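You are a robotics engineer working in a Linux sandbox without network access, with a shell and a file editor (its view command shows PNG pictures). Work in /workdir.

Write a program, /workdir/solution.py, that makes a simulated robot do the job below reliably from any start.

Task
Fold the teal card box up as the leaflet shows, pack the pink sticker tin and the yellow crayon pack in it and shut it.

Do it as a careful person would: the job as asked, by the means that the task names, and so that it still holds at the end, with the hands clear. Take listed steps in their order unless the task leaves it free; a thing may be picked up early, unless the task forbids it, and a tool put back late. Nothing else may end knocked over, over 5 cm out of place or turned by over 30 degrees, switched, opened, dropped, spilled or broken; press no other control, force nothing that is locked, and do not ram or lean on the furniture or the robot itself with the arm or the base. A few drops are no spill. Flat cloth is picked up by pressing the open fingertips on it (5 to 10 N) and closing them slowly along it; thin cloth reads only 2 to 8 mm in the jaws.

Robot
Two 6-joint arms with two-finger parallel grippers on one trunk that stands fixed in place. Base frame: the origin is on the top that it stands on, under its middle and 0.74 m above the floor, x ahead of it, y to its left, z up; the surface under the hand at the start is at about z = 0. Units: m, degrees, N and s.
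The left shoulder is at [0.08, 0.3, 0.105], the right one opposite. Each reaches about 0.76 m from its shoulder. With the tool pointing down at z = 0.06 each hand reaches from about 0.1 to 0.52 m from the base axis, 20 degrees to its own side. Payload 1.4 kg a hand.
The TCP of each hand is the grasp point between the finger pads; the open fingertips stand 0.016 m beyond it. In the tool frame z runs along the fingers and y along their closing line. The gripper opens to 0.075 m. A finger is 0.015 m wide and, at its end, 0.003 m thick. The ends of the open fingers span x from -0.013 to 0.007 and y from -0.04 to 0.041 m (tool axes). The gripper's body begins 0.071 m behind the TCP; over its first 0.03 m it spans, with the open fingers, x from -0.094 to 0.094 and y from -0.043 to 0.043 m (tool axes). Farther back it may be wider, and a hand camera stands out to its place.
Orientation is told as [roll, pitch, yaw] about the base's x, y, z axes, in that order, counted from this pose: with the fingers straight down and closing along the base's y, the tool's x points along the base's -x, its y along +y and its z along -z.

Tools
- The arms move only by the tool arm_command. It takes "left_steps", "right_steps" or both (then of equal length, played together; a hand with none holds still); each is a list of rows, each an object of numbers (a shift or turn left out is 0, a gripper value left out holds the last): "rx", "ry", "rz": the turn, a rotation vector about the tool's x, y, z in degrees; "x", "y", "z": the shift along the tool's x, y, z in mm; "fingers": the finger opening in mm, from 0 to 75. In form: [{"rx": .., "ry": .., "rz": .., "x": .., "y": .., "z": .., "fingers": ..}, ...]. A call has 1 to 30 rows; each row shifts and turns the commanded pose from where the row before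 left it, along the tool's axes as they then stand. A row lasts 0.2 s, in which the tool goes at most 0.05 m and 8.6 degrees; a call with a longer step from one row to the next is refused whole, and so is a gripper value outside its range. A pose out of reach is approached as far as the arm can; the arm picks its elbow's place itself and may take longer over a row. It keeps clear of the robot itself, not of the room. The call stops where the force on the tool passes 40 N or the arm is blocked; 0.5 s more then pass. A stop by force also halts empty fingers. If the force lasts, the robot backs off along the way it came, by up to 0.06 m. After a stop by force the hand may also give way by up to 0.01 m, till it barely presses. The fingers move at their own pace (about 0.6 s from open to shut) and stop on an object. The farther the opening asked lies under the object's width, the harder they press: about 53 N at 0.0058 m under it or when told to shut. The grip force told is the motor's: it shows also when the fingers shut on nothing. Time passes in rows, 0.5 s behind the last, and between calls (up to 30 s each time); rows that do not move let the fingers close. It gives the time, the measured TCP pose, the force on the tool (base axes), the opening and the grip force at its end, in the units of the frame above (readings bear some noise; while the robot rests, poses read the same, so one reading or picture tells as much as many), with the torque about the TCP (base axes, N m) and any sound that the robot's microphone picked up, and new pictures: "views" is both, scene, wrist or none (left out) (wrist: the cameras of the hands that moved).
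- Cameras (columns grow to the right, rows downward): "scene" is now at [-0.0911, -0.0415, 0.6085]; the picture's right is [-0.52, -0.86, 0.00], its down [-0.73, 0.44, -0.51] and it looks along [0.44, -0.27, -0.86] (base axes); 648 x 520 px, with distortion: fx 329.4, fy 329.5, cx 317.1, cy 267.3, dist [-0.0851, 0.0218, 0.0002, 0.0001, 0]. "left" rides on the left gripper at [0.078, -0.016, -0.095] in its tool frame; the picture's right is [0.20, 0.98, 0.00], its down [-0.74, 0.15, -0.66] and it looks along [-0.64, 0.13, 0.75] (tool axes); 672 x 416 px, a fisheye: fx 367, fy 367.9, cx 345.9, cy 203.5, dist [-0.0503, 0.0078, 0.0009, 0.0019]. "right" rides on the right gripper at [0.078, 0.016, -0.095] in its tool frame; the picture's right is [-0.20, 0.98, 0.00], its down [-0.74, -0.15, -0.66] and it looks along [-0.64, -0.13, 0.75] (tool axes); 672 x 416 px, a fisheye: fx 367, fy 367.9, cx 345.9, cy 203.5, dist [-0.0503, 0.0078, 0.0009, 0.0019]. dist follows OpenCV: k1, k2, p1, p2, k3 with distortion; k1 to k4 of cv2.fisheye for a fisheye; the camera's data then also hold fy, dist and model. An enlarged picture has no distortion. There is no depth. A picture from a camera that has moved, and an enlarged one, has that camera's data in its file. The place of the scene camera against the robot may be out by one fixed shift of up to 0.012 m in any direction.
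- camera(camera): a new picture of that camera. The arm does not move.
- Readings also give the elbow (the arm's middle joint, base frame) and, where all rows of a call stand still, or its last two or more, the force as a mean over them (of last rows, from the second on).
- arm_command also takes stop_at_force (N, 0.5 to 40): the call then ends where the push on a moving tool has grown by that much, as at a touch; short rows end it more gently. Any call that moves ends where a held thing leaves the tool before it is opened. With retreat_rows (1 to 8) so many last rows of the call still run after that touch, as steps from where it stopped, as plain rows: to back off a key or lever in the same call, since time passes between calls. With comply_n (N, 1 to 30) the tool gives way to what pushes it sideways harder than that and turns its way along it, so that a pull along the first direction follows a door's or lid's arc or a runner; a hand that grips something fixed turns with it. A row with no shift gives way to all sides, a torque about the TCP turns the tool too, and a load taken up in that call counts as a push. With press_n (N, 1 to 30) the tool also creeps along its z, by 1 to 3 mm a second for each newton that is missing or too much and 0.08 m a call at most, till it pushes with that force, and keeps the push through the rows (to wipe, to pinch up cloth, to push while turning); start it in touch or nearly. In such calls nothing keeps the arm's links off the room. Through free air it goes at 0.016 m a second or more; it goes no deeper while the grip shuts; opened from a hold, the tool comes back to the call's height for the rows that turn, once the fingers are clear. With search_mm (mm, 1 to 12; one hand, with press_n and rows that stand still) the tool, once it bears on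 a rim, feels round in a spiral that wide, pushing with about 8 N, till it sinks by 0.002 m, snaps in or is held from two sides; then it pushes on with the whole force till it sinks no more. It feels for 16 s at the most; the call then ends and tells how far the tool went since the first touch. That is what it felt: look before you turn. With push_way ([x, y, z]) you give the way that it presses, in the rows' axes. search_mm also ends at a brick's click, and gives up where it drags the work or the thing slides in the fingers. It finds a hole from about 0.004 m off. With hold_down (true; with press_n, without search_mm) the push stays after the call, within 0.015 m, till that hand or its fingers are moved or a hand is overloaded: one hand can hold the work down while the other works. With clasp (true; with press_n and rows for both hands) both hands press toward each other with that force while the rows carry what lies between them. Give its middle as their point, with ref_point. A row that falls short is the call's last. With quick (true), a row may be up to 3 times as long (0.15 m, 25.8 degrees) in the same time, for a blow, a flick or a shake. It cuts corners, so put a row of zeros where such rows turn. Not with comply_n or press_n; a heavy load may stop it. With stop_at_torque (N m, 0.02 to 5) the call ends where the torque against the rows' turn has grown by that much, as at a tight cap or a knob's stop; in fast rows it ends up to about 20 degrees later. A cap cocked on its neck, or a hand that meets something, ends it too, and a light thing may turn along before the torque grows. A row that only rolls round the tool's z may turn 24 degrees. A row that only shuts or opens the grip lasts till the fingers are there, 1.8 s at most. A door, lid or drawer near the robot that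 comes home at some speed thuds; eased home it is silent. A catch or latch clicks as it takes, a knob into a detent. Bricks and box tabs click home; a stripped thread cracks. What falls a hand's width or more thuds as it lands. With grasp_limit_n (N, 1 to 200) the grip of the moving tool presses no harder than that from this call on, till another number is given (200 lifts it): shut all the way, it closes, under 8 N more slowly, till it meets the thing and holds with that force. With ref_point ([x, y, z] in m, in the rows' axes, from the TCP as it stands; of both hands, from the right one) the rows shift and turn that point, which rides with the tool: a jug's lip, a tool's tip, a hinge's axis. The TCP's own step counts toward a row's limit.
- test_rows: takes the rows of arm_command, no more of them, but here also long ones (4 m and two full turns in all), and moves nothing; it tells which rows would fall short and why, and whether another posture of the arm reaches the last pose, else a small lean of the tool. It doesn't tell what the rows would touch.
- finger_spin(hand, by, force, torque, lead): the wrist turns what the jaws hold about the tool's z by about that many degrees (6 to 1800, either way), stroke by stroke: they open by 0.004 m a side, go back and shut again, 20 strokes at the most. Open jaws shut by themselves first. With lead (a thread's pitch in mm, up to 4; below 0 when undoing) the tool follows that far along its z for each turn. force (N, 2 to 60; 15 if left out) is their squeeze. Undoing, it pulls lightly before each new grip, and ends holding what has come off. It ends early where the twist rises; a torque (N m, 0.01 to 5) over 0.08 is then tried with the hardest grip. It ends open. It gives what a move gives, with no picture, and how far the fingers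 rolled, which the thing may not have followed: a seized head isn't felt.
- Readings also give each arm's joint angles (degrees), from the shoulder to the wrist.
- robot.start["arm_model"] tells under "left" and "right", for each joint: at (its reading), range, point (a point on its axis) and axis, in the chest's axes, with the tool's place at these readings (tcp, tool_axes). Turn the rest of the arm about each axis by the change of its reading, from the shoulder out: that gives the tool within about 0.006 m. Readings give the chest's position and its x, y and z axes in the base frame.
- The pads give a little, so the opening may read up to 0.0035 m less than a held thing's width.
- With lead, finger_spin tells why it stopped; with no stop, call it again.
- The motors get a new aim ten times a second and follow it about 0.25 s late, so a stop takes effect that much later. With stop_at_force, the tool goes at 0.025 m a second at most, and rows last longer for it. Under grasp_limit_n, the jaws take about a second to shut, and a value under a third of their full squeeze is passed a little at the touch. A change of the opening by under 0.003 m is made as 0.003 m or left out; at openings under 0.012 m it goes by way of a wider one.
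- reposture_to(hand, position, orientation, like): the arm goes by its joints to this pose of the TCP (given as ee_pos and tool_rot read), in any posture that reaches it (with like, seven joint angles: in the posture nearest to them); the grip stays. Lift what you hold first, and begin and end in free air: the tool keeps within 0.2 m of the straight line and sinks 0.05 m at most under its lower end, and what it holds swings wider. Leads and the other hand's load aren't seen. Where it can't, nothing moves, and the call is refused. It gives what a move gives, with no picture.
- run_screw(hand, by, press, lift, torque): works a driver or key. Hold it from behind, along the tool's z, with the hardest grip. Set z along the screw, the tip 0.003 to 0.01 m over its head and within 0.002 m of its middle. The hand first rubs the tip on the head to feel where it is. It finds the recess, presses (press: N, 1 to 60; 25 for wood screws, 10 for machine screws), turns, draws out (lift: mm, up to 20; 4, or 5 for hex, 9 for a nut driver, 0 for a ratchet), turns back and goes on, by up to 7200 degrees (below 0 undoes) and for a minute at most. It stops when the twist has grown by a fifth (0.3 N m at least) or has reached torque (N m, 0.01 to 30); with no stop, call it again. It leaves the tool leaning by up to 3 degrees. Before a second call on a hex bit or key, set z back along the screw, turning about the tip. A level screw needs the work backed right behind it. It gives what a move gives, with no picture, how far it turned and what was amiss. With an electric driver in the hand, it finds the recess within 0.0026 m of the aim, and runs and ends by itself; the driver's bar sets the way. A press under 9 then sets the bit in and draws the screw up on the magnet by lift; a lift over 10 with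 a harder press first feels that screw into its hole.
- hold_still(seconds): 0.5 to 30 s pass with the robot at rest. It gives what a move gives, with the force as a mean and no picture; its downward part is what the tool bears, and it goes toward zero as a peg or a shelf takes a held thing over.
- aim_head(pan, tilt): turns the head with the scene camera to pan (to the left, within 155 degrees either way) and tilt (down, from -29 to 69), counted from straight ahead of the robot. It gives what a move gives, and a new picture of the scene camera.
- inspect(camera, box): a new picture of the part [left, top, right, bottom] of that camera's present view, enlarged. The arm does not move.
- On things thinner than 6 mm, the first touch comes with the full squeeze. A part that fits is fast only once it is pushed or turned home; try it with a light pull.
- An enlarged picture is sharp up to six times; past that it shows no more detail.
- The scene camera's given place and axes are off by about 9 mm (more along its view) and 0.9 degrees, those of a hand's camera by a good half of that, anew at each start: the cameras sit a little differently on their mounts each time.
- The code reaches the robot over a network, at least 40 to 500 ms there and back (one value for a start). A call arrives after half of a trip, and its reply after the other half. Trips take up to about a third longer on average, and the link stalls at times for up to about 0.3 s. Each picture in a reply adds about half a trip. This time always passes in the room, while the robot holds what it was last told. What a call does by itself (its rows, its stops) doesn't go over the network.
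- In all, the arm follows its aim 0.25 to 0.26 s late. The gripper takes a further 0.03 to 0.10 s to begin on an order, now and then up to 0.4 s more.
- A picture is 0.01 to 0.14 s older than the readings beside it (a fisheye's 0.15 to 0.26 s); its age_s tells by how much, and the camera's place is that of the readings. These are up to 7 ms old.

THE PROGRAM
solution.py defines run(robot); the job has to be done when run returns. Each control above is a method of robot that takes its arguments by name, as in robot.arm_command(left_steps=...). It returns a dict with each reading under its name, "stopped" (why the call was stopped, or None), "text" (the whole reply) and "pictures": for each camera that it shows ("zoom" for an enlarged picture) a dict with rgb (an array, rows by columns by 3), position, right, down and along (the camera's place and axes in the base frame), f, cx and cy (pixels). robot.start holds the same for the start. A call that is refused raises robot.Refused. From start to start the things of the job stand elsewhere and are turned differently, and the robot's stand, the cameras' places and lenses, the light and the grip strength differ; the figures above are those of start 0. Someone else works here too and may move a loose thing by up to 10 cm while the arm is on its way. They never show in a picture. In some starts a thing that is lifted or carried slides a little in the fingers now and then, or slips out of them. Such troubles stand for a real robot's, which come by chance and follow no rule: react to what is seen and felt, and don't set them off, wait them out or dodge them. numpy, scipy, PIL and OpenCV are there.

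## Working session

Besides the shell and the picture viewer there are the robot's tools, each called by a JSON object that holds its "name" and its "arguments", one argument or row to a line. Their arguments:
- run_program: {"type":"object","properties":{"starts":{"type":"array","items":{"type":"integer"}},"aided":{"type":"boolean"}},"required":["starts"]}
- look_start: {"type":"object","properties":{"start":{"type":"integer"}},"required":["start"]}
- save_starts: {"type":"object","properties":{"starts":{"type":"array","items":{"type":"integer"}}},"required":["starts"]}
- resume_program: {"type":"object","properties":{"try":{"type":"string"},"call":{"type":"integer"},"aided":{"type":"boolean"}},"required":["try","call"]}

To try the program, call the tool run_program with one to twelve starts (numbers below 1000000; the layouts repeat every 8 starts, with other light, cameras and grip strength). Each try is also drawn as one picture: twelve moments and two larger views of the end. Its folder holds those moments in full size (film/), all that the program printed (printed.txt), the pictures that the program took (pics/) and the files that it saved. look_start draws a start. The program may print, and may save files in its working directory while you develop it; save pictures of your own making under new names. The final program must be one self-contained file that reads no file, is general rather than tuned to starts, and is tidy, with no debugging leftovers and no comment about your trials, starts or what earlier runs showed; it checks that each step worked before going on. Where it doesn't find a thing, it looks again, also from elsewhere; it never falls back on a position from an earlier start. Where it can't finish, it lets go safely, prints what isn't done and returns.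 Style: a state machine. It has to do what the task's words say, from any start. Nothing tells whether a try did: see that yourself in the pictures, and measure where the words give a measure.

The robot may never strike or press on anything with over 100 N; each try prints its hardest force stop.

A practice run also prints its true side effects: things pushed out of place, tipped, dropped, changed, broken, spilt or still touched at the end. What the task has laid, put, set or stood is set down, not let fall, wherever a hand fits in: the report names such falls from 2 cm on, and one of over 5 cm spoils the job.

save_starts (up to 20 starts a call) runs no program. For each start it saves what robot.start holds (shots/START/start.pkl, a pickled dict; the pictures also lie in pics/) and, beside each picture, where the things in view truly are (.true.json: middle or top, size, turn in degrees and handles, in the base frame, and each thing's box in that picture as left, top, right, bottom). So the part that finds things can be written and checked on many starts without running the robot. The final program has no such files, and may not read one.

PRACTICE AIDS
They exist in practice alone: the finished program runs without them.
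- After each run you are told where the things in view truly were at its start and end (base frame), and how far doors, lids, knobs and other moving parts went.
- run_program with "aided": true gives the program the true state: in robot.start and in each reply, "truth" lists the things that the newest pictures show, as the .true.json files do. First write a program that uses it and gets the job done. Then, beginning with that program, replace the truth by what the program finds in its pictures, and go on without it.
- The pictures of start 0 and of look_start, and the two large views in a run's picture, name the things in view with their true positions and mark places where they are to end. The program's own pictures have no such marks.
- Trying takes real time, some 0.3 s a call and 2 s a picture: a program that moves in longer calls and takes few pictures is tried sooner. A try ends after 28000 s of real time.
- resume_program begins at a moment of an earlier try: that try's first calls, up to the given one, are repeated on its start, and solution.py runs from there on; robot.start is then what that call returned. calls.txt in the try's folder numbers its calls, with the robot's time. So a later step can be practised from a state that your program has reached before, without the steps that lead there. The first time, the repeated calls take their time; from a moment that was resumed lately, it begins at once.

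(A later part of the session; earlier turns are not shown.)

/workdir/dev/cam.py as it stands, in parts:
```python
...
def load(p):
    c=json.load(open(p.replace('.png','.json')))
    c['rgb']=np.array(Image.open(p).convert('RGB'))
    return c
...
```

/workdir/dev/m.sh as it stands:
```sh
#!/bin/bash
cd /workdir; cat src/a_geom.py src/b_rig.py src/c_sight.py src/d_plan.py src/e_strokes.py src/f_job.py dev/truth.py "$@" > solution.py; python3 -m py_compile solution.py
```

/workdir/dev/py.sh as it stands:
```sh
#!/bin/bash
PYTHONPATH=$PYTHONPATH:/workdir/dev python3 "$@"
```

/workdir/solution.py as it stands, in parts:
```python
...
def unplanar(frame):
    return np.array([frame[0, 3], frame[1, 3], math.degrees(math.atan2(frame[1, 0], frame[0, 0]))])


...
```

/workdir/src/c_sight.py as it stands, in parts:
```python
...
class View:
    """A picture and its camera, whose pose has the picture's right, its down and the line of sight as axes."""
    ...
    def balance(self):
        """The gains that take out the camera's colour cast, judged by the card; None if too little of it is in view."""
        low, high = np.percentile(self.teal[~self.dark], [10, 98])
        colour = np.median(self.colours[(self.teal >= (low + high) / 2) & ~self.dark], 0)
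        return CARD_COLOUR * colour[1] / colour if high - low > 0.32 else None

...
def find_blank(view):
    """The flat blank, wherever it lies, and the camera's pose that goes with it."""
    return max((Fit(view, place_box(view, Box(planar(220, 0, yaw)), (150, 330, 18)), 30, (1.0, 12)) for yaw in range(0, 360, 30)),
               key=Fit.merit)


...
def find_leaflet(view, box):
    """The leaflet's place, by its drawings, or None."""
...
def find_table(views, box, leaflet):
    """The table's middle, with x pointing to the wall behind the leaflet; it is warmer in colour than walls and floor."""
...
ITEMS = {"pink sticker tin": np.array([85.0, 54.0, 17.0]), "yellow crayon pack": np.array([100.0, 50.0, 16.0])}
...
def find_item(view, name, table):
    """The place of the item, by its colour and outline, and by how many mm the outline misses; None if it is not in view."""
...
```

```bash
cd /workdir; sed -n 1,330p src/e_strokes.py
```

```text
# ---------------------------------------------------------------- the strokes

def sprung(angle):
    """Where a crease comes to rest after it was bent this far."""
    return 0.58 * (angle - 15.5)


def grip_wall(job, arm, pose, gap):
    arm.travel(pose @ shift(z=-45), job.room(), gap)
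    job.register(arm)
    arm.move([pose @ shift(z=-40), pose])
    arm.stay(3, 0, grasp_limit_n=20)
    show(arm, "gripped")
    if arm.gap() > 8:
        raise Hitch("the wall is not between the pads")


class LiftEdge(Stroke):
    """Pinch a flat panel between its edge and a fingertip pressed just behind its crease, and roll it up a little."""
    BEHIND, DIP, ROLL, PUSH = 4.5, -3.0, 36.0, 22

    def __init__(self, box, name, places):
        self.name, self.crease, self.gap = name, box.changed(HOME).crease(name), EDGE[name] + 16
        super().__init__(box, [(abs(x - np.mean(places)) * 0.04 + abs(tilt) * 0.4,
                                [self.pose(x, tilt, flip, lean) for lean in (self.DIP, self.ROLL)], (x, tilt, flip))
                               for x in places for tilt in (0, -10, 10) for flip in FLIPS], self.gap, family(name))

    def pose(self, x, tilt, flip, lean):
        return fingertip(self.crease @ shift(x, -self.BEHIND, CARD / 2) @ spin("x", lean) @ spin("y", tilt), flip, self.gap / 2)

    def level(self, arm, axis):
        """Lean the pressed hand until its load has just passed to the finger on the card, the other still by the table."""
        def lean(angle):
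            pivot = shift(*carry(arm.aim(), [0, 0, TIP]))
            arm.play([pivot @ twist(np.r_[axis * angle, 0, 0, 0]) @ inverse(pivot) @ arm.aim()] * 3, press_n=self.PUSH)

        def on_card():
            return arm.torque() @ axis < -0.25

        for step, wanted in (-1.5, False), (1.0, True):
            for _ in range(9):
                if on_card() == wanted:
                    break
                lean(step)

    def do(self, job, arm, settings, holds):
        landing, pivot = job.box.place @ self.pose(*settings, self.DIP), job.box.place @ self.crease
        arm.travel(shift(z=35) @ landing, job.room(), self.gap)
        job.register(arm)
        arm.move([shift(z=20) @ landing, shift(z=5) @ landing])
        arm.stay(7, press_n=self.PUSH)
        self.level(arm, pivot[:3, 0])
        arm.stay(4, 0, press_n=self.PUSH, grasp_limit_n=14)
        show(arm, "pinch", job.box.place @ self.crease)
        pivot[:3, 3] = carry(arm.aim(), [0, -settings[2] * arm.gap() / 2, TIP])
        push = float(np.interp(arm.joints()[2], [100, 135], [self.PUSH, 16]))  # A folded arm's friction adds much to the force read.
        arm.play([pivot @ shift(0, -(angle / 12) ** 2) @ spin("x", angle) @ inverse(pivot) @ arm.aim() for angle in np.arange(4, self.ROLL + 1, 4)],
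                 EDGE[self.name] - 8, press_n=push, grasp_limit_n=min(push, 18))
        show(arm, "roll", job.box.place @ self.crease)
        arm.play([shift(z=height) @ arm.aim() for height in (7, 13, 17, 19)], [None, *[self.gap] * 3], grasp_limit_n=200)
        arm.rise(25)


root_of = [None]  # P(
class FoldOver(Stroke):
    """Hook a pad under a panel's raised edge and lay the panel over, farther than it is to stay, since it springs back.

    shape: for the panel and those that rise with it, the creases' angles at a few stations of the stroke.
    """

    def __init__(self, box, name, places, shape, force, spots, touched=()):
        self.name, self.home, self.depth, self.force = name, box.changed(HOME), EDGE[name], force
        self.root = self.home.changed(folds=dict.fromkeys(shape, 0)).frames()[name]
        stations = np.array([[box.folds[panel], *angles] for panel, angles in shape.items()])
        self.angles = np.linspace(stations[:, 0].sum(), stations[:, -1].sum(), 21)
        folds = [{panel: np.interp(angle, stations.sum(0), row) for panel, row in zip(shape, stations)} for angle in self.angles]
        self.frames = [inverse(self.root) @ self.home.changed(folds=fold).frames()[name] for fold in folds]
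        self.under = min(13.0, carry(self.frames[0], [0, self.depth, 0])[2])
        ways = [(abs(x - np.mean(places)) * 0.03 + abs(tilt) * 0.2 + (30 + lean) * 0.45,
                 [self.pose(x, lean, tilt, flip, i) for i in range(0, 21, 5)], (x, lean, tilt, flip))
                for x in places for lean in (-30, -22, -15) for tilt in (-25, -12, 0, 12, 25) for flip in FLIPS]
        super().__init__(box, ways, 36.0, (*shape, *touched), [Press(spots)], folds[15])

    def pad(self, x, lean, i, bite=0.0):
        """Where the outer fingertip is aimed at the stroke's i-th step.

        The edge sticks to the pad, so the hand has to take it over the top of its arc: it aims a little high, and in by bite.
        """
        angle = self.angles[i]
        aim = bite * np.array([0, -np.interp(angle, [90, 130], [1, 0]), np.interp(angle + -lean, [40, 70, 100, 120], [0, 0.4, 0.4, 0])])
        if angle < 90 + lean:
            return carry(self.frames[i], [x, self.depth, -CARD / 2]) + carry(spin("x", lean), aim - self.under * UP)
        return carry(self.frames[i], [x, self.depth - 13, -CARD / 2]) + carry(spin("x", lean), aim)

    def pose(self, x, lean, tilt, flip, i, bite=0.0):
        lean = np.interp(self.angles[i], [85, 155], [lean, min(lean / 2, -8)])
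        return fingertip(self.root @ shift(*self.pad(x, lean, i, bite)) @ spin("x", lean) @ spin("y", tilt), flip, -18.0)

    def lay(self, arm, path, outward):
        """The wrist gives way to the crease's push; from the top of the arc on, the hand aims ahead by as much as it trails."""
        trail = 0.0
        for low, high in ((0, 95), (95, 115), (115, 135), (135, 180)) if self.force else ((0, 180),):
            leads = [max(trail * np.interp(angle, [135, 170], [1, 0.5]) - np.interp(angle, [90, 130], [8, 0]), 0) for angle in self.angles]
            arm.move([shift(*-lead * outward) @ pose for angle, lead, pose in zip(self.angles, leads, path) if low < angle <= high])
            trail = min((carry(arm.pose(), [0, 0, TIP]) - carry(arm.aim(), [0, 0, TIP])) @ outward, 30)
            show(arm, "over %d" % high, root_of[0])

    def do(self, job, arm, settings, holds):
        place, root = job.box.place, job.box.place @ self.root
        root_of[0] = root  # P(
        start, down = place @ self.pose(*settings, 0, -4), -(root @ spin("x", settings[1]))[:3, 2]
        arm.travel(shift(z=20) @ shift(*-15 * down) @ start, job.room(), self.gap)
        self.holds[0].take(job, arm.other(), holds[0])
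        job.register(arm)
        arm.move([shift(*-back * down) @ start for back in (20, 7)])
        arm.stay(6, press_n=3, push=down)
        show(arm, "landed", root)
        sunk = np.clip((arm.pose() - start)[:3, 3] @ down, -9, 9) - np.clip(-arm.force() @ down / 2.2 - 1, 0, 2.5)
        P("   error", round((arm.pose() - start)[:3, 3] @ down, 1), round(sunk, 1))
        place = shift(*sunk * down) @ place
        arm.move([place @ self.pose(*settings, 0, bite) for bite in (-4, 0, 4, 8, 8)])
        show(arm, "hooked", root)
        self.lay(arm, [place @ self.pose(*settings, i, 8) for i in range(21)], root[:3, 1])
        if self.force:
            arm.stay(10, press_n=self.force)
            show(arm, "press", root)
        arm.move([place @ self.pose(*settings, i) for i in range(20, 0, -1) if self.angles[i] > 50])
        arm.rise(35)


class Straighten(Stroke):
    """Take a wall that leans out between the pads, and stand it upright."""

    def __init__(self, box, name, places, angle):
        self.name = name
        grips = zip(grips_on(box, [name], places), grips_on(box.changed(folds={name: angle}), [name], places))
        super().__init__(box, [(cost, [start @ shift(z=-40), start, end], (start, end)) for (cost, start), (_, end) in grips], 36.0, (name,))

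    def do(self, job, arm, settings, holds):
        start, end = job.box.place @ np.array(settings)
        grip_wall(job, arm, start, self.gap)
        arm.move([end], turn=4)
        show(arm, "upright")
        arm.stay(2, self.gap, grasp_limit_n=200)
        arm.back_off(45)


class RollInnerWall(Stroke):
    """Lead the inner wall over the ears with one finger while the other backs the front wall, and squeeze it home.

    The front wall is kept short of upright: past that it would lever the ears in under the inner wall. A firm squeeze keeps
    the tabs from sliding into their slots, so the fingers ease under the other hand's push.
    """
    name = "inner wall"
    # The three creases' angles, the inner fingertip's distance from the last of them, and the hand's lean.
    FREE = ((58, 2, 14, 32, 20), (76, 3, 15, 41, 20), (91, 8, 18, 46, 20), (92, 18, 25, 46, 20), (93, 30, 33, 46, 20),
            (93, 40, 44, 47, 20), (92, 45, 53, 48, 18))
    BACKED = ((90, 50, 62, 49, 14), (90, 54, 70, 49, 9), (90, 58, 80, 48, 4), (90, 64, 88, 46, 0))

    def __init__(self, box):
        self.home = box.changed(HOME)
        bent = box.folds["wall top"] + box.folds["inner wall"] > 80
        self.stations = (self.from_outside() if bent else self.from_above()) + [self.station(*station, True) for station in self.BACKED]
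        keys = np.linspace(0, len(self.stations) - 1, 5).astype(int)
        paths = {way: self.path(*way) for way in itertools.product((-45, -20, 0, 20, 45), (-24, -12, 0, 12, 24), FLIPS)}
        ways = [(abs(way[0]) * 0.05 + abs(way[1]) * 0.2, [path[i][0] for i in keys] + [path[-1][0] @ shift(z=-45)], way) for way, path in paths.items()]
        super().__init__(box, ways, 50.0, (*FRONT, "left front ear", "right front ear"), [Clamp(box), Seat()],
                         dict(zip(FRONT, (90, 40, 40))))

    def station(self, wall, top, inner, reach, lean, backed):
        """The inner fingertip's place, the hand's lean and its opening."""
        frames = self.home.changed(folds=dict(zip(FRONT, (wall, top, inner)))).frames()
        tip = carry(frames["inner wall"], [0, reach, -CARD / 2])
        tip[1] -= np.interp(wall + top + inner, [120, 190], [3, 0])
        gap = (carry(inverse(frames["front wall"]), tip)[2] + CARD / 2) / (spin("x", lean)[:3, 1] @ frames["front wall"][:3, 2])
        return tip, lean, gap if backed else WIDE

    def from_above(self):
        """The inner finger draws the front wall up by the inner wall."""
        top, inner = (self.home.folds[name] for name in FRONT[1:])
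        return [(carry(self.home.frames()["inner wall"], [0, 34, -42]), 20, 40)] + [
            self.station(wall, max(least_top, top), max(least_inner, inner), reach, lean, False)
            for wall, least_top, least_inner, reach, lean in self.FREE]

    def from_outside(self):
        """An inner wall that is bent already would only fold under that finger, so the outer one pushes the front wall up."""
        def behind(wall, off, lean):
            edge = carry(self.home.changed(folds={"front wall": wall}).frames()["front wall"], [0, EDGE["front wall"], -CARD / 2])
            return edge + carry(spin("x", lean), [0, WIDE - off, -12]), lean, WIDE

        wall, top, inner = (self.home.folds[name] for name in FRONT)
        return [behind(wall, 12, 24), behind(max(wall, 70), -3, 24), behind(92, 1, 28), self.station(91, top, inner - 12, 52, 26, True),
                self.station(91, max(top, 42), max(inner, 58), 49, 18, True)]

    def path(self, x, tilt, flip):
        """The hand's poses and openings."""
        return [(fingertip(shift(x, *tip[1:]) @ spin("x", lean) @ spin("y", tilt), flip, -gap / 2), gap) for tip, lean, gap in self.stations]

    def do(self, job, arm, settings, holds):
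        path, clicks = [(job.box.place @ pose, gap) for pose, gap in self.path(*settings)], job.rig.clicks
        arm.travel(shift(z=35) @ path[0][0], job.room(), path[0][1])
        self.holds[0].take(job, arm.other(), holds[0])
        job.register(arm)
        arm.move([shift(z=30) @ path[0][0], path[0][0]])
        poses, gaps = [], []
        for (a, gap_a), (b, gap_b) in zip(path, path[1:]):
            steps = between(a, b, 6, 4)
            poses += steps
            gaps += list(np.linspace(gap_a, gap_b, len(steps) + 1)[1:])
        arm.play(poses, gaps)
        show(arm, "down")
        arm.play([shift(*job.box.place[:3, 1] * (5 - path[-1][1] / 2)) @ arm.aim()] * 6, 0, grasp_limit_n=40)
        show(arm, "squeezed")
        clamp, seat, other = *self.holds, arm.other()
        clamp.leave(other)
        seat.take(job, other, holds[1])
        seat.push(other, 20)
        if arm.gap() > 12:
            raise Hitch("the inner wall has not gone down")
        for gap in 9.0, 8.6, 9.4, 8.8, 8.2, 9.2:
            latched = job.rig.clicks >= clicks + 2
            self.seat_tabs(arm, gap)
            if latched:
                break
        arm.stay(2, 30, grasp_limit_n=200)
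        if job.rig.clicks == clicks + 1:
            seat.push(other, 30)
        if job.rig.clicks > clicks:
            job.box = job.hoped
        arm.back_off(50)

    @staticmethod
    def seat_tabs(arm, gap):
        """Guide the tabs over their slots with pads that barely touch, and drive them down, at last with both hands."""
        other = arm.other()
        Seat.push(other, 5)
        arm.stay(3, 14, grasp_limit_n=200)
        arm.stay(3, gap)
        show(arm, "gap %.1f" % arm.rig.reply[arm.hand + "_gripper_force"])
        Seat.push(other, 30)
        other.rise(-np.clip((35 - other.force()[2]) / 2.4, 0, 2.5), step=1.3)
        show(other, "sunk")
        arm.rise(-5, step=2.5)
        show(arm, "sunk")
        arm.rise(5)


class TurnEar(Stroke):
    """Sweep an ear round with one finger while the other passes outside its side wall, and pinch the two together.

    An ear that has not come in yet is first turned between the pads, since a push would only tip its wall over.
    """
    RADIUS, ROUND, TURN = 37.0, 150.0, 100.0

    def __init__(self, box, name, pinch, spots):
        self.name, self.pinch, self.home, turned = name, pinch, box.changed(HOME), box.folds[name] > 40
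        self.crease = box.changed(HOME, {PANELS[name][0]: 87}).crease(name)
        self.up, self.first = np.sign(self.crease[2, 0]), (box.folds[name] if turned else sprung(self.TURN)) - 28
        sweeps = {way: [self.station(*way, self.first)[0] @ shift(z=-30)] + [self.station(*way, angle)[0] for angle in np.linspace(self.first, self.ROUND, 4)]
                  for way in itertools.product((-24, -12, 0, 12, 24), FLIPS)}
        turns = {None: []} if turned else {way: [self.held(*way, angle) for angle in (box.folds[name], 30, 65, self.TURN)]
                                           for way in itertools.product((-12, 0, 12, 24), FLIPS)}
        ways = [(abs(sweep[0]) * 0.15 + (abs(turn[0] - 6) * 0.12 if turn else 0), turns[turn] + sweeps[sweep], (turn, sweep))
                for turn in turns for sweep in sweeps]
        super().__init__(box, ways, 30.0, (name, PANELS[name][0]), [Press(spots, 14)], {name: 90})

    def held(self, tilt, flip, angle):
        """The hand's pose with the ear between its pads. One that is bent back stands askew between the open fingers."""
        wall = PANELS[self.name][0]
        side = np.interp(angle - self.home.folds[self.name], [0, 40], [self.home.folds[wall], 86])
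        frame = self.home.changed(folds={self.name: angle, wall: side}).frames()[self.name]
        return fingertip(frame @ shift(6 * self.up, 42, 0) @ spin("x", max(-angle, 0)) @ spin("y", 90 * self.up) @ spin("z", 90) @ spin("y", tilt), flip)

    def station(self, tilt, flip, angle, gap=None):
        """The hand's pose and opening with the ear at that angle."""
        along, inward = carry(spin("x", angle), [0, self.RADIUS, 0])[1:]
        inner = inward - np.interp(angle, [0, 90, 150], [9.5, 4, -1.5])
        inner, outer = (inner, min(inner, np.interp(angle, [120, 150], [-20, -8]))) if gap is None else (gap - CARD / 2, -CARD / 2)
        middle = shift(7 * self.up, along + 8 * math.sin(math.radians(angle)), (inner + outer) / 2)
        return fingertip(self.crease @ middle @ spin("y", 90 * self.up) @ spin("z", 90) @ spin("y", tilt), flip), inner - outer

    def do(self, job, arm, settings, holds):
        turn, sweep = settings
        stations = [self.station(*sweep, angle) for angle in np.arange(self.ROUND, self.first - 8, -8)[::-1]]
        stations += [self.station(*sweep, angle, gap) for angle, gap in ((156, 22), (162, self.pinch), (162, self.pinch))]
        poses, gaps = [job.box.place @ pose for pose, _ in stations], [gap for _, gap in stations]
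        if turn:
            self.turn_in(job, arm, turn, holds[0])
        arm.travel(poses[0] @ shift(z=-40), job.room(), gaps[0])
        if not turn:
            self.holds[0].take(job, arm.other(), holds[0])
        arm.move([poses[0]])
        arm.play(poses, gaps, grasp_limit_n=30)
        arm.stay(2)
        show(arm, "round")
        arm.play(poses[-3:-16:-1], gaps[-3:-16:-1], grasp_limit_n=200)
        show(arm, "back")
        arm.back_off(40)

    def turn_in(self, job, arm, way, hold):
        def held(*angles):
            return [job.box.place @ self.held(*way, angle) for angle in angles]

        start, first = held(self.home.folds[self.name])[0], max(self.home.folds[self.name], 0)
        arm.travel(start @ shift(z=-40), job.room(), 40)
        self.holds[0].take(job, arm.other(), hold)
        job.register(arm)
        arm.move([start @ shift(z=-35), start, start, *held(first)])
        arm.stay(3, 0, grasp_limit_n=200)
        if arm.gap() > 8:
            raise Hitch("the ear is not between the pads")
        arm.play(held(*np.arange(first, self.TURN, 7), self.TURN, self.TURN))
        show(arm, "turned")
        arm.play(held(*np.linspace(self.TURN, sprung(self.TURN), 8)))
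        arm.stay(2, 24)
        show(arm, "loosed")
        arm.back_off(40)
        job.box = job.box.changed(folds={self.name: sprung(self.TURN)})


def lid_stages(box, far, bend):
    """The box as its lid turns that far in all; bend: the lid's own crease at the time when the back wall stands."""
    wall, lid = (box.folds[name] for name in HINGES)
    totals = np.linspace(wall + lid, far, 21)
    walls = np.interp(totals, [wall + lid, 90 + max(bend, lid + 3)], [wall, 90])
    return [box.changed(HOME, dict(zip(HINGES, (wall, total - wall)))) for total, wall in zip(totals, walls)]
```

```bash
cd /workdir; sed -n 330,660p src/e_strokes.py
```

```text
def only(box, names):
    return box.blocks(set(PANELS) - set(names))


class LiftLid(Stroke):
    """Lead the lid up by a wing, which pivots between the pads, until a hand has room behind it."""
    FAR, THEN = 72.0, ((62, 12), (52, 22), (42, 33), (32, 43), (22, 53), (22, 42), (22, 32), (21, 24))

    def __init__(self, box):
        self.stages = lid_stages(box, self.FAR, 6) + [box.changed(HOME, dict(zip(HINGES, bent))) for bent in self.THEN]
        ways = [(abs(way[1] - 85) * 0.03 + (40 - way[2]) * 0.08 + way[3] * 0.2, [self.pose(*way, i) for i in (*range(0, 26, 5), 28)], way)
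                for way in itertools.product((1, -1), (70, 85, 105), (0, 10, 20, 30, 40), (0, 8, 16), FLIPS)]
        spots = [(u, v, cost) for u in (-55, 0, 55) for v, cost in ((-35, 2), (0, 0), (30, 0))]
        super().__init__(box, ways, 10.0, family("back wall"), [Press(spots)], self.stages[20].folds,
                         [only(stage, (*HINGES, "lid flap")) for stage in self.stages[::5]])

    def pose(self, side, along, lean, out, flip, i):
        """The hand comes to lean toward the front as the lid rises. It may lean out from the lid, but leaves the wing upright."""
        pivot = carry(self.stages[i].frames()["lid"], [side * 88.5, along, 36])
        lean, out = np.interp(i, [0, 20, 25, 28], [0, lean, lean, lean - 21]), np.interp(i, [0, 20, 25, 28], [0, out, out, -5])
        return fingertip(shift(*pivot) @ spin("x", lean) @ spin("y", side * out) @ shift(z=-10) @ spin("z", 90), flip)

    def do(self, job, arm, settings, holds):
        path = [job.box.place @ self.pose(*settings, i) for i in range(len(self.stages))]
        arm.travel(path[0] @ shift(z=-45), job.room(), 36)
        self.holds[0].take(job, arm.other(), holds[0])
        job.register(arm)
        arm.move([path[0] @ shift(z=-40), path[0]])
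        arm.stay(6, 0, grasp_limit_n=12)
        show(arm, "gripped")
        if arm.gap() > 8:
            raise Hitch("the wing is not between the pads")
        arm.move(path[1:21])
        show(arm, "up")
        arm.move(path[21:26])
        show(arm, "bent")
        arm.move(path[26:])
        show(arm, "back")
        arm.stay(2, 30, grasp_limit_n=200)
        arm.back_off(45)


class PushLid(Stroke):
    """Push the lid from behind until the back wall stands, while the other hand holds the box.

    The more the lid's own crease is bent already, the nearer to it the hand pushes.
    """

    def __init__(self, box):
        self.stages = lid_stages(box, 90 + max(38, box.folds["lid"] + 6), 35)
        along = np.interp(box.folds["lid"], [27, 50], [110, 30])
        ways = [(abs(way[0]) * 0.02 + abs(way[1] - along) * 0.05 + abs(way[3]) * 0.06 + abs(way[2] - 60) * 0.02, self.key_poses_of(*way), way)
                for way in itertools.product((-45, 0, 45), along + np.array([-14, 0, 14]), (45, 60, 75, 88), (-45, -25, -12, 0, 12, 25, 45), FLIPS)]
        super().__init__(box, ways, 0.0, family("back wall"), [Brace()], self.stages[-1].folds,
                         [only(stage, family("back wall")) for stage in self.stages[::5]])

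    def key_poses_of(self, *way):
        return [self.pose(*way, i, 3) for i in range(0, 21, 5)]

    def pose(self, x, along, lean, tilt, flip, i, off=0.0):
        stage = self.stages[i]
        lean = np.interp(stage.folds["back wall"] + stage.folds["lid"], [70, 136], [lean, 46])
        tip = carry(stage.frames()["lid"], [x, along, -CARD / 2 - 3 - off])
        return fingertip(shift(*tip) @ spin("x", -lean) @ spin("y", tilt), flip)

    def push(self, job, arm, settings, holds):
        arm.travel(job.box.place @ self.pose(*settings, 0, 22), job.room(), 0)
        self.holds[0].take(job, arm.other(), holds[0])
        job.box = job.box.changed(shift(*(arm.other().pose() - holds[0])[:2, 3]) @ job.box.place)
        arm.move([job.box.place @ self.pose(*settings, i) for i in range(21)])
        show(arm, "pushed")

    def do(self, job, arm, settings, holds):
        self.push(job, arm, settings, holds)
        arm.move([job.box.place @ self.pose(*settings, i, off) for i, off in zip(range(18, -1, -3), (0, 0, 2, 5, 10, 16, 22))])


class TuckFlap(PushLid):
    """Push the lid over until its wings have entered. The other hand takes it over and bends the flap with its lower
    finger while the first backs the box, lays its upper finger on the lid, and leads the flap in behind the front wall.
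    The first hand then presses the lid home."""
    BACK, DEPTH, PRESSED = (0, 86, 44), 29.0, 90.0
    # The lid's and the flap's angles.
    BENDING, ENTERING = ((57, 78), (59, 94), (62, 106), (65, 112)), ((66, 112), (71, 112), (75, 111), (76, 110))

    def __init__(self, box, deeper):
        self.over, self.deeper = max(54.0, box.folds["lid"] + 6), deeper
        super().__init__(box)
        self.holds[0].moves = np.array([HOME, shift(0, -45, 25)])
        self.holds += [Poke([self.on_flap(self.over, box.folds["lid flap"], 14), self.on_flap(*self.ENTERING[-1]) - 8 * UP])]

    def shape(self, lid, flap=90):
        return self.stages[-1].changed(folds={"lid": lid, "lid flap": flap}).frames()

    def on_flap(self, lid, flap, off=0.0):
        return carry(self.shape(lid, flap)["lid flap"], [0, self.DEPTH, -CARD / 2 - off])

    def astride(self, pose, lid, flap, off=0.0, closed=False):
        """The pose, so turned, and the opening that put the lower finger on the flap and the upper one over or on the lid."""
        point, closing, cover = self.on_flap(lid, flap, off), pose[:3, 1] * np.sign(pose[2, 1]), self.shape(lid)["lid"]
        gap = min(1 - (carry(inverse(cover), point)[2] + CARD / 2) / (closing @ cover[:3, 2]), Poke.gap) if closed else Poke.gap
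        return shift(*point + closing * gap / 2 - carry(pose, [0, 0, TIP])) @ pose, gap

    def key_poses_of(self, *way):
        return super().key_poses_of(*way) + [self.on_lid(way, way[1], self.over), self.backing(way), self.on_lid(way, self.PRESSED, 85)]

    def on_lid(self, way, along, angle, off=0.0):
        return fingertip(shift(*carry(self.shape(angle)["lid"], [way[0], along, -CARD / 2 - 3 - off])) @ spin("x", -46) @ spin("y", way[3]), way[4])

    def backing(self, way, behind=0.0, above=0.0):
        return fingertip(shift(*self.BACK) @ shift(0, behind, above) @ spin("x", -55) @ spin("y", np.clip(way[3], -25, 25)), way[4])

    def do(self, job, arm, way, holds):
        other, poke, flap = arm.other(), inverse(job.box.place) @ holds[1], self.box.folds["lid flap"]
        self.push(job, arm, way, holds)
        place, back = job.box.place, job.box.place[:3, 1]
        self.holds[0].leave(other)
        job.eyes.forget()
        job.box = self.stages[-1].changed(place, {"lid": self.over})
        other.move([shift(*-45 * back) @ other.aim()])
        arm.move([place @ self.on_lid(way, way[1], self.over)], step=8)
        show(arm, "over")
        other.travel(place @ self.astride(poke, self.over, flap, 22)[0], job.room(), Poke.gap)
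        other.move([place @ self.astride(poke, self.over + 2, flap + 4)[0]], step=8)
        show(other, "taken")
        arm.move(place @ np.array([self.on_lid(way, way[1], self.over, 18), self.backing(way, 16, 40), self.backing(way, 16), self.backing(way, -8)]), step=15)
        show(arm, "backing")
        for stations in self.BENDING, self.ENTERING:
            bias = np.zeros(3)
            for lid, flap in stations:
                pose, gap = self.astride(poke, max(lid, self.over + 2), flap, closed=stations is self.ENTERING)
                given = (arm.pose() - place @ self.backing(way))[:3, 3] @ back
                goal = shift(*(given + self.deeper) * back) @ place @ pose
                other.move([shift(*bias) @ goal], gap, step=6)
                bias = np.clip(bias + (goal - other.pose())[:3, 3], -8, 8)
                show(other, "poke %d %d given %.1f" % (lid, flap, given))
        place = shift(*given * back) @ place
        arm.move(place @ np.array([self.backing(way, 16), self.backing(way, 16, 50), *(self.on_lid(way, self.PRESSED, 76, off) for off in (20, -3))]), step=15)
        show(arm, "on lid")
        other.move([shift(*6 * UP - 3 * back) @ goal] * 2 + [shift(*28 * UP - 35 * back) @ goal], gap + 14, step=10)
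        show(other, "left")
        arm.move([place @ self.on_lid(way, self.PRESSED, 91, -3)], step=6)
        show(arm, "home")
        arm.move(place @ np.array([self.on_lid(way, self.PRESSED, 91, 15), self.pose(*way, 0, 22)]), step=12)


class PressLid(Stroke):
    """Press the lid down near its front edge until it is level, and leave toward the front, where it can't spring against the hand."""

    def __init__(self, box, deeper):
        spot = np.maximum(carry(box.changed(HOME).frames()["lid"], [0, 132, -CARD / 2]), [0, -60, 63])
        level = np.array([0, -49, 60 - deeper])
        self.path = [shift(*way - level) for way in (spot + 25 * UP, spot, level, level + 22 * UP, (0, -105, 100))]
        super().__init__(box, [(cost, self.path @ pose, pose)
                               for cost, pose in holds_at([(x, level[1], abs(x) * 0.05) for x in (-30, 0, 30)], level[2])],
                         0.0, tuple(PANELS))

    def do(self, job, arm, pose, holds):
        path = list(job.box.place @ self.path @ pose)
        arm.travel(path[0], job.room(), 0)
        arm.move(path[1:3], step=6)
        show(arm, "down")
        arm.move(path[3:], step=12)


def grips_across():
    """Ways to take a flat thing across its width, in its own frame."""
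    return [(abs(tilt) * 0.15, fingertip(shift(z=0.16 * abs(tilt)) @ spin("y", tilt), flip))
            for tilt in (0, -12, 12, -24, 24, -36, 36) for flip in FLIPS]


def hover(job, arm, name, pose, gap):
    """Go to a pose over a thing, given in its frame, and make sure that it is still there; gives its place."""
    known = job.items[name]
    arm.travel(known @ pose, job.room(), gap)
    seen = find_item(job.eyes.wrist(arm), name, job.table)
    P("   item", seen and (unplanar(seen[0]), seen[1]), unplanar(known), TRUTH[name]["centre"], TRUTH[name]["yaw"])
    if seen is None or seen[1] > 6 * CLEARLY:
        raise Hitch(f"the {name} is not under the hand")
    lying = job.items[name] = max((seen[0], seen[0] @ spin("z", 180)), key=lambda place: place[:2, 0] @ known[:2, 0])
    if np.linalg.norm((lying - known)[:2, 3]) > 28 or abs(unplanar(inverse(known) @ lying)[2]) > 15:
        raise Hitch(f"the {name} has been moved")
    return lying


def drag(arm, start, way, force):
    """Press the shut fingertips on something that lies flat, and slide it; the hand trails its command."""
    arm.move([shift(z=4) @ start])
    arm.stay(6, press_n=force)
    arm.move([shift(*(way + 11 * unit(way))) @ arm.aim()], step=8, press_n=force)
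    arm.move([shift(*(25 * UP - 11 * unit(way))) @ arm.aim()], step=8)


class Slide(Stroke):
    """Slide a thing over the table: by its middle, or by an end or a corner if it lies against an arm's foot."""
    most = 400
    SLANTS = (*SLANTS, (42, 0, 4), (-14, 0, 3), (-30, 0, 4), (-45, 0, 6), *((tilt, lean, 6) for tilt in (-14, -30) for lean in (-30, 30)))

    def __init__(self, box, name, lying, way):
        self.name, self.way = name, way
        stations = np.array([shift(*way * part + 14 * UP) @ lying for part in (0, 0.12, 0.25, 0.5, 1, 1 + 20 / np.linalg.norm(way))])
        inner = np.array([(0, 0, 0), (0, 14, 2), (0, -14, 2), (28, 0, 3), (-28, 0, 3)])
        outer = np.array([(u, v, 6) for u in (-1, 0, 1) for v in (-1, 0, 1) if u or v]) * [*ITEMS[name][:2] / 2 - 8, 1]
        spots = np.vstack([inner, outer])
        room = np.min([from_feet(carry(station, spots * [1, 1, 0])) for station in stations], 0)
        spots[:, 2] += np.maximum(20 - room, 0) * 0.5
        holds = holds_at(spots[np.argsort(spots[:, 2])[:4]], ITEMS[name][2], slants=self.SLANTS)
        super().__init__(box, [(cost, stations @ pose, pose) for cost, pose in holds], 0.0, ())

    def key_poses(self, place):
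        return self.poses

    def do(self, job, arm, pose, holds):
        over = joints_for(arm.hand, shift(z=55) @ job.items[self.name] @ pose)
        lying = hover(job, arm, self.name, shift(z=55) @ pose, WIDE if job.room().clearance(arm.hand, over, WIDE)[0] > 3 else 0)
        arm.move([shift(z=height) @ lying @ pose for height in (55, 50, 45, 40)], 0)
        drag(arm, lying @ pose, self.way, 4)
        job.items[self.name] = shift(*self.way) @ lying


class Pack(Stroke):
    """Take a thing across its width and set it down on the box's floor."""
    GRIP = 25

    def __init__(self, box, name, lying, goals):
        self.name, self.lying = name, lying
        super().__init__(box, [(cost + extra, [shift(z=height) @ end @ grip for height in (75, 3)], (grip, end))
                               for cost, grip in grips_across() for extra, goal in goals for end in (goal, goal @ spin("z", 180))],
                         64.0, SIDES)

    def key_poses(self, place):
        taken = np.array([[shift(z=height) @ self.lying @ grip for height in (65, 20)] for grip, _ in self.settings])
        return np.concatenate([taken, place @ self.poses], 1)

    def do(self, job, arm, settings, holds):
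        grip, end = settings
        lying = self.take(job, arm, grip)
        try:
            self.bring(job, arm, shift(z=85) @ job.box.place @ end @ grip)
            job.register(arm, needed=False)
        except Hitch:
            if self.is_held(arm):
                self.bring(job, arm, shift(z=75) @ lying @ grip)
                self.set_down(job, arm, lying, grip)
            raise
        self.set_down(job, arm, job.box.place @ end, grip)

    def take(self, job, arm, grip):
        lying = hover(job, arm, self.name, shift(z=65) @ grip, WIDE)
        arm.move([shift(z=height) @ lying @ grip for height in (35, 35, 8)])
        arm.stay(5, press_n=3)
        show(arm, "down", lying)
        if (arm.pose() - lying @ grip)[2, 3] > 9:
            raise Hitch(f"the fingers are not beside the {self.name}")
        arm.play([shift(z=4) @ arm.aim()] * 7, 0, grasp_limit_n=self.GRIP)
        show(arm, "gripped", lying)
        self.check_grip(arm)
        arm.loaded = True
        del job.items[self.name]
        arm.rise(70)
        return lying

    def bring(self, job, arm, pose):
        """Carry the thing to the pose, with as wide a margin for it as there is."""
        self.check_grip(arm)
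        for margin in (25, 15, 5):
            with contextlib.suppress(NoWay):
                arm.travel(pose, Room([(frame, half + margin) for frame, half in job.room().blocks], job.rig.offsets))
                return self.check_grip(arm)
        raise NoWay(f"no clear way for the {self.name}")

    def set_down(self, job, arm, place, grip):
        arm.move([shift(z=height) @ place @ grip for height in (75, 75, 14)])
        arm.stay(7, press_n=3)
        show(arm, "set")
        arm.play([shift(z=2) @ arm.aim()] * 2, ITEMS[self.name][1] + 11, grasp_limit_n=200)
        job.items[self.name], arm.loaded = place, False
        arm.rise(80)

    def is_held(self, arm):
        return abs(arm.gap() - ITEMS[self.name][1]) < 8

    def check_grip(self, arm):
        if not self.is_held(arm):
            raise Hitch(f"the {self.name} is not in the hand")


def glide(start, goal, count):
    """Places of the box on the way from start to goal, both included."""
    x, y, _ = unplanar(start)
    change = np.r_[goal[:2, 3] - start[:2, 3], unplanar(inverse(start) @ goal)[2]]
    return [planar(*(np.r_[x, y, unplanar(start)[2]] + part * change)) for part in np.linspace(0, 1, count)]


class Drag(Stroke):
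    """Slide the flat card with fingertips pressed on its base."""

    def __init__(self, box, goal):
        self.goal = goal
        moves = inverse(box.place) @ np.array(glide(box.place, goal, 3))
        super().__init__(box, [(cost, moves @ pose, pose) for cost, pose in holds_at([(0, 0, 0), (0, 55, 0), (55, 0, 1), (55, 55, 1), (0, -50, 1)])],
                         0.0, ())

    def do(self, job, arm, pose, holds):
        start = job.box.place @ pose
        arm.travel(shift(z=30) @ start, job.room(), 0)
        drag(arm, start, (self.goal - job.box.place)[:3, 3], 6)


class Carry(Stroke):
    """Slide and turn the box, held by a wall that stands."""

    def __init__(self, box, goal):
        self.goal = goal
        moves = inverse(box.place) @ np.array(glide(box.place, goal, 5))
        super().__init__(box, [(cost, [shift(z=35) @ grip, *(moves @ grip), shift(z=35) @ moves[-1] @ grip], grip)
                               for cost, grip in grips_on(box, box.standing())], 36.0, tuple(PANELS),
                         swept=[only(box.changed(HOME), family("back wall"))] * 2)

    def do(self, job, arm, grip, holds):
        grip_wall(job, arm, job.box.place @ grip, self.gap)
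        arm.move([shift(z=1.5) @ place @ grip for place in glide(job.box.place, self.goal, 7)], step=12, turn=4)
        arm.move([shift(*(arm.aim() - arm.pose())[:2, 3]) @ arm.aim()])
        arm.stay(2, self.gap, grasp_limit_n=200)
        arm.back_off(45)
```

```bash
cd /workdir; cp -r src bak/src_101; dev/m.sh dev/full.py; grep -n "LIMIT=\[" solution.py; tail -2 solution.py; dev/py.sh -c "import solution"
```

```text
2572:TXT=open('out.txt','w'); T0=time.time(); LIMIT=[55]

def main(b): b.run(b.get_ready)
```

```bash
cd /workdir; cat > /tmp/q1.py <<'EOF'
from solution import *
import pickle
s=pickle.load(open('/workdir/shots/0/start.pkl','rb'))
v=View(s['pictures']['scene']); g=v.balance(); v=View(s['pictures']['scene'],g if g is not None else 1.0)
f=find_blank(v); print(f.count,f.share,unplanar(f.box.place))
L=find_leaflet(v,f.box); print(L is not None and unplanar(L))
T=find_table([v],f.box,L); print(unplanar(T))
for n in ITEMS: 
    r=find_item(v,n,T); print(n, r and (unplanar(r[0]),r[1]))
EOF
dev/py.sh /tmp/q1.py; sed -n 440,462p src/c_sight.py
```

```text
304 0.9703947368421053 [ 169.1 -156.3    5.1]
[ 483.4 -221.3 -108.7]
[ 330.  -121.9   -1. ]
pink sticker tin (array([  93. , -514.7,  176.8]), np.float64(2.5395671535454922))
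yellow crayon pack (array([ 265.7, -482.1,  130.6]), np.float64(15.627119189092797))
    size, found = ITEMS[name], []
    top = along_outline(np.array(mirrored([(size[0] / 2, -size[1] / 2), size[:2] / 2])), 2)[0]
    body = np.vstack([np.c_[top, np.full(len(top), z)] for z in (coloured_from, size[2])])
    ways = np.array([(np.cos(turn), np.sin(turn)) for turn in np.radians(np.arange(0, 360, 10))]).T
    own = cv2.morphologyEx(cv2.morphologyEx(own.astype(np.uint8), cv2.MORPH_CLOSE, disc(5)), cv2.MORPH_OPEN, disc(5))
    for blob in cv2.findContours(own, cv2.RETR_EXTERNAL, cv2.CHAIN_APPROX_NONE)[0]:
        outline = view.on_level(blob[:, 0], size[2])
        (x, y), (length, width), yaw = cv2.minAreaRect(outline[:, :2].astype(np.float32))
        if not 0.12 < length * width / (size[0] * size[1]) < 2.2 or on_table(table, [x, y, 0]) < -50:
            continue
        guess, outermost = planar(x, y, yaw + 90 * (width > length)), blob[(blob[:, 0] @ ways).argmax(0), 0]
        cut = view.beside_dark(outermost, ways.T) | view.sample(view.blind & ~view.dark, outermost + 4 * ways.T, True)

        def errors(values):
            beyond = (view.pixels(carry(guess @ planar(*values), body)) @ ways).max(0) - dot(outermost, ways.T) - 0.5
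            return np.where(cut, np.minimum(beyond, 0), beyond)

        values = least_squares(errors, np.zeros(3), [20, 20, 15], 8)
        grain = np.linalg.norm(outline[0] - view.pose[:3, 3]) / view.focal[0]
        miss = (np.percentile(np.abs(errors(values)), 80) - 0.5) * grain + 60 * max(cut.mean() - 0.3, 0)
        found.append((guess @ planar(*values), miss))
    return min(found, key=lambda fit: fit[1], default=None)
```

{"name": "run_program", "arguments": {
  "starts": [111,119,127,135,104,105,106,107,108,109,110,114],
  "aided": true
}}

```text
start 111: the program ran to its end; ended at 2435 s after 937 calls; force stops 1, the hardest at 43 N; side effects: none; picture: runs/101_start111/film.png
truly, at the start (base frame, m): teal card box middle [0.261, -0.219, 0.002], turned 52.0 degrees; pink sticker tin middle [0.365, -0.549, 0.009], turned 10.0 degrees; teal card box inside top [0.26, -0.218, 0.003], turned 52.0 degrees; yellow crayon pack middle [0.508, -0.425, 0.008], turned 57.0 degrees; teal card box left front ear middle [0.273, -0.38, 0.002], turned to -0.0 degrees (shut 90.0, open 0.0); teal card box left side middle [0.188, -0.315, 0.002], turned to 0.0 degrees (shut 90.0, open 0.0); teal card box left back ear middle [0.103, -0.249, 0.002], turned to 0.0 degrees (shut 90.0, open 0.0); teal card box front wall middle [0.349, -0.287, 0.002], turned to -0.0 degrees (shut 90.0, open 0.0); card box leaflet middle [0.46, -0.025, 0.133], turned -54.0 degrees; teal card box wall top middle [0.375, -0.307, 0.002], turned to -0.0 degrees (shut 90.0, open 0.0); teal card box right lid wing middle [0.154, 0.002, 0.002], turned to 0.0 degrees (shut 90.0, open 0.0); teal card box inner wall middle [0.4, -0.326, 0.002], turned to -0.0 degrees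 (shut 90.0, open 0.0); teal card box right back ear middle [0.25, -0.058, 0.002], turned to 0.0 degrees (shut 90.0, open 0.0); teal card box back wall middle [0.174, -0.151, 0.002], turned to -0.0 degrees (shut 90.0, open 0.0); teal card box left lid wing middle [0.021, -0.171, 0.002], turned to 0.0 degrees (shut 90.0, open 0.0); teal card box right side middle [0.335, -0.124, 0.002], turned to -0.0 degrees (shut 90.0, open 0.0)
truly, at the end (base frame, m): teal card box middle [0.19, -0.042, 0.002], turned 19.0 degrees; pink sticker tin middle [0.365, -0.549, 0.009], turned 10.0 degrees; teal card box inside top [0.189, -0.04, 0.003], turned 19.0 degrees; yellow crayon pack middle [0.493, -0.489, 0.008], turned 58.0 degrees; teal card box left side middle [0.103, -0.072, 0.031], turned to 89.1 degrees (shut 90.0, open 0.0); teal card box wall top middle [0.216, -0.116, 0.06], turned to 82.4 degrees (shut 90.0, open 0.0); teal card box right lid wing middle [0.207, 0.166, 0.088], turned to 94.4 degrees (shut 90.0, open 0.0); teal card box inner wall middle [0.214, -0.112, 0.032], turned to 96.8 degrees (shut 90.0, open 0.0); teal card box lid flap middle [0.1, 0.213, 0.13], turned to 44.8 degrees (shut 90.0, open 0.0); teal card box front wall middle [0.217, -0.119, 0.031], turned to 89.6 degrees (shut 90.0, open 0.0); teal card box left back ear middle [0.105, 0.011, 0.031], turned to 91.3 degrees (shut 90.0, open 0.0); teal card box lid middle [0.124, 0.146, 0.067], turned to 3.6 degrees (shut 90.0, open 0.0); teal card box right front ear middle [0.274, -0.095, 0.03], turned to 89.6 degrees (shut 90.0, open 0.0); teal card box back wall middle [0.154, 0.06, 0.015], turned to 27.2 degrees (shut 90.0, open 0.0); teal card box right side middle [0.276, -0.012, 0.031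], turned to 90.8 degrees (shut 90.0, open 0.0); teal card box left lid wing middle [0.042, 0.108, 0.088], turned to 84.7 degrees (shut 90.0, open 0.0)
truly, parts that move: teal card box left front ear turns from 90 (shut) to 0 (open) degrees: -0 at the start, -78.7 to 154.8 on the way, 89.6 at the end; teal card box left side turns from 90 (shut) to 0 (open) degrees: 0 at the start, 0 to 161.4 on the way, 89.1 at the end; teal card box left back ear turns from 90 (shut) to 0 (open) degrees: 0 at the start, -78.7 to 172 on the way, 91.3 at the end; teal card box front wall turns from 90 (shut) to 0 (open) degrees: -0 at the start, -0.3 to 90.5 on the way, 89.6 at the end; teal card box wall top turns from 90 (shut) to 0 (open) degrees: -0 at the start, -1.7 to 95 on the way, 82.4 at the end; teal card box right lid wing turns from 90 (shut) to 0 (open) degrees: 0 at the start, 0 to 172 on the way, 94.4 at the end; teal card box inner wall turns from 90 (shut) to 0 (open) degrees: -0 at the start, -0 to 127.1 on the way, 96.8 at the end; teal card box right back ear turns from 90 (shut) to 0 (open) degrees: 0 at the start, -78.2 to 172 on the way, 89 at the end
crease_lid_parts: right arm: stopped in row 8 (right hand): the force on the tool passed its limit at 43 N (the readings are from after the stop); the commanded pose is now the measured one
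raise_back_wall: no hand can reach
raise_back_wall: dev time limit
Not done: raise back wall, pack, shut

start 119: the program ran to its end; ended at 1895 s after 762 calls; force stops 1, the hardest at 41 N; side effects: none; picture: runs/101_start119/film.png
truly, at the start (base frame, m): teal card box middle [0.261, -0.219, 0.002], turned 52.0 degrees; pink sticker tin middle [0.365, -0.549, 0.009], turned 10.0 degrees; teal card box inside top [0.26, -0.218, 0.003], turned 52.0 degrees; yellow crayon pack middle [0.508, -0.425, 0.008], turned 57.0 degrees; teal card box left front ear middle [0.273, -0.38, 0.002], turned to -0.0 degrees (shut 90.0, open 0.0); teal card box left side middle [0.188, -0.315, 0.002], turned to 0.0 degrees (shut 90.0, open 0.0); teal card box left back ear middle [0.103, -0.249, 0.002], turned to 0.0 degrees (shut 90.0, open 0.0); teal card box front wall middle [0.349, -0.287, 0.002], turned to -0.0 degrees (shut 90.0, open 0.0); card box leaflet middle [0.46, -0.025, 0.133], turned -54.0 degrees; teal card box wall top middle [0.375, -0.307, 0.002], turned to -0.0 degrees (shut 90.0, open 0.0); teal card box right lid wing middle [0.154, 0.002, 0.002], turned to 0.0 degrees (shut 90.0, open 0.0); teal card box inner wall middle [0.4, -0.326, 0.002], turned to -0.0 degrees (shut 90.0, open 0.0); teal card box right back ear middle [0.25, -0.058, 0.002], turned to 0.0 degrees (shut 90.0, open 0.0); teal card box back wall middle [0.174, -0.151, 0.002], turned to -0.0 degrees (shut 90.0, open 0.0); teal card box left lid wing middle [0.021, -0.171, 0.002], turned to 0.0 degrees (shut 90.0, open 0.0); teal card box right side middle [0.335, -0.124, 0.002], turned to -0.0 degrees (shut 90.0, open 0.0)
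truly, at the end (base frame, m): teal card box middle [0.289, -0.238, 0.002], turned 9.0 degrees; teal card box inside top [0.289, -0.236, 0.003], turned 9.0 degrees; teal card box wall top middle [0.301, -0.316, 0.059], turned to 92.6 degrees (shut 90.0, open 0.0); teal card box left front ear middle [0.24, -0.325, 0.03], turned to 89.6 degrees (shut 90.0, open 0.0); teal card box front wall middle [0.301, -0.319, 0.031], turned to 89.5 degrees (shut 90.0, open 0.0); teal card box lid flap middle [0.3, -0.307, 0.034], turned to 87.4 degrees (shut 90.0, open 0.0); teal card box inner wall middle [0.3, -0.312, 0.031], turned to 86.7 degrees (shut 90.0, open 0.0); teal card box right front ear middle [0.362, -0.306, 0.03], turned to 89.6 degrees (shut 90.0, open 0.0); teal card box lid middle [0.288, -0.231, 0.059], turned to 92.4 degrees (shut 90.0, open 0.0); teal card box left lid wing middle [0.203, -0.247, 0.037], turned to 91.7 degrees (shut 90.0, open 0.0); teal card box left side middle [0.199, -0.252, 0.031], turned to 91.3 degrees (shut 90.0, open 0.0); teal card box right lid wing middle [0.373, -0.221, 0.037], turned to 94.0 degrees (shut 90.0, open 0.0); teal card box right side middle [0.379, -0.224, 0.031], turned to 90.7 degrees (shut 90.0, open 0.0); teal card box left back ear middle [0.216, -0.17, 0.03], turned to 90.6 degrees (shut 90.0, open 0.0); teal card box back wall middle [0.277, -0.156, 0.031], turned to 87.9 degrees (shut 90.0, open 0.0); card box leaflet middle [0.46, -0.025, 0.133], turned -54.0 degrees
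truly, parts that move: teal card box left front ear turns from 90 (shut) to 0 (open) degrees: -0 at the start, -37.4 to 155.4 on the way, 89.6 at the end; teal card box left side turns from 90 (shut) to 0 (open) degrees: 0 at the start, 0 to 151.8 on the way, 91.3 at the end; teal card box left back ear turns from 90 (shut) to 0 (open) degrees: 0 at the start, -37.7 to 172 on the way, 90.6 at the end; teal card box front wall turns from 90 (shut) to 0 (open) degrees: -0 at the start, -0.1 to 90.6 on the way, 89.5 at the end; teal card box wall top turns from 90 (shut) to 0 (open) degrees: -0 at the start, -0.1 to 95 on the way, 92.6 at the end; teal card box right lid wing turns from 90 (shut) to 0 (open) degrees: 0 at the start, -2 to 172 on the way, 94 at the end; teal card box inner wall turns from 90 (shut) to 0 (open) degrees: -0 at the start, -0 to 139.4 on the way, 86.7 at the end; teal card box right back ear turns from 90 (shut) to 0 (open) degrees: 0 at the start, -78.4 to 172 on the way, 89.9 at the end
crease_lid_parts: right arm: stopped in row 8 (right hand): the force on the tool passed its limit at 41 N (the readings are from after the stop); the commanded pose is now the measured one
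The box is folded, packed and shut.

start 127: the program ran to its end; ended at 1713 s after 704 calls; force stops 0; side effects: none; picture: runs/101_start127/film.png
truly, at the start (base frame, m): teal card box middle [0.261, -0.219, 0.002], turned 52.0 degrees; pink sticker tin middle [0.365, -0.549, 0.009], turned 10.0 degrees; teal card box inside top [0.26, -0.218, 0.003], turned 52.0 degrees; yellow crayon pack middle [0.508, -0.425, 0.008], turned 57.0 degrees; teal card box left front ear middle [0.273, -0.38, 0.002], turned to -0.0 degrees (shut 90.0, open 0.0); teal card box left side middle [0.188, -0.315, 0.002], turned to 0.0 degrees (shut 90.0, open 0.0); teal card box left back ear middle [0.103, -0.249, 0.002], turned to 0.0 degrees (shut 90.0, open 0.0); teal card box front wall middle [0.349, -0.287, 0.002], turned to -0.0 degrees (shut 90.0, open 0.0); card box leaflet middle [0.46, -0.025, 0.133], turned -54.0 degrees; teal card box wall top middle [0.375, -0.307, 0.002], turned to -0.0 degrees (shut 90.0, open 0.0); teal card box right lid wing middle [0.154, 0.002, 0.002], turned to 0.0 degrees (shut 90.0, open 0.0); teal card box inner wall middle [0.4, -0.326, 0.002], turned to -0.0 degrees (shut 90.0, open 0.0); teal card box right back ear middle [0.25, -0.058, 0.002], turned to 0.0 degrees (shut 90.0, open 0.0); teal card box back wall middle [0.174, -0.151, 0.002], turned to -0.0 degrees (shut 90.0, open 0.0); teal card box left lid wing middle [0.021, -0.171, 0.002], turned to 0.0 degrees (shut 90.0, open 0.0); teal card box right side middle [0.335, -0.124, 0.002], turned to -0.0 degrees (shut 90.0, open 0.0)
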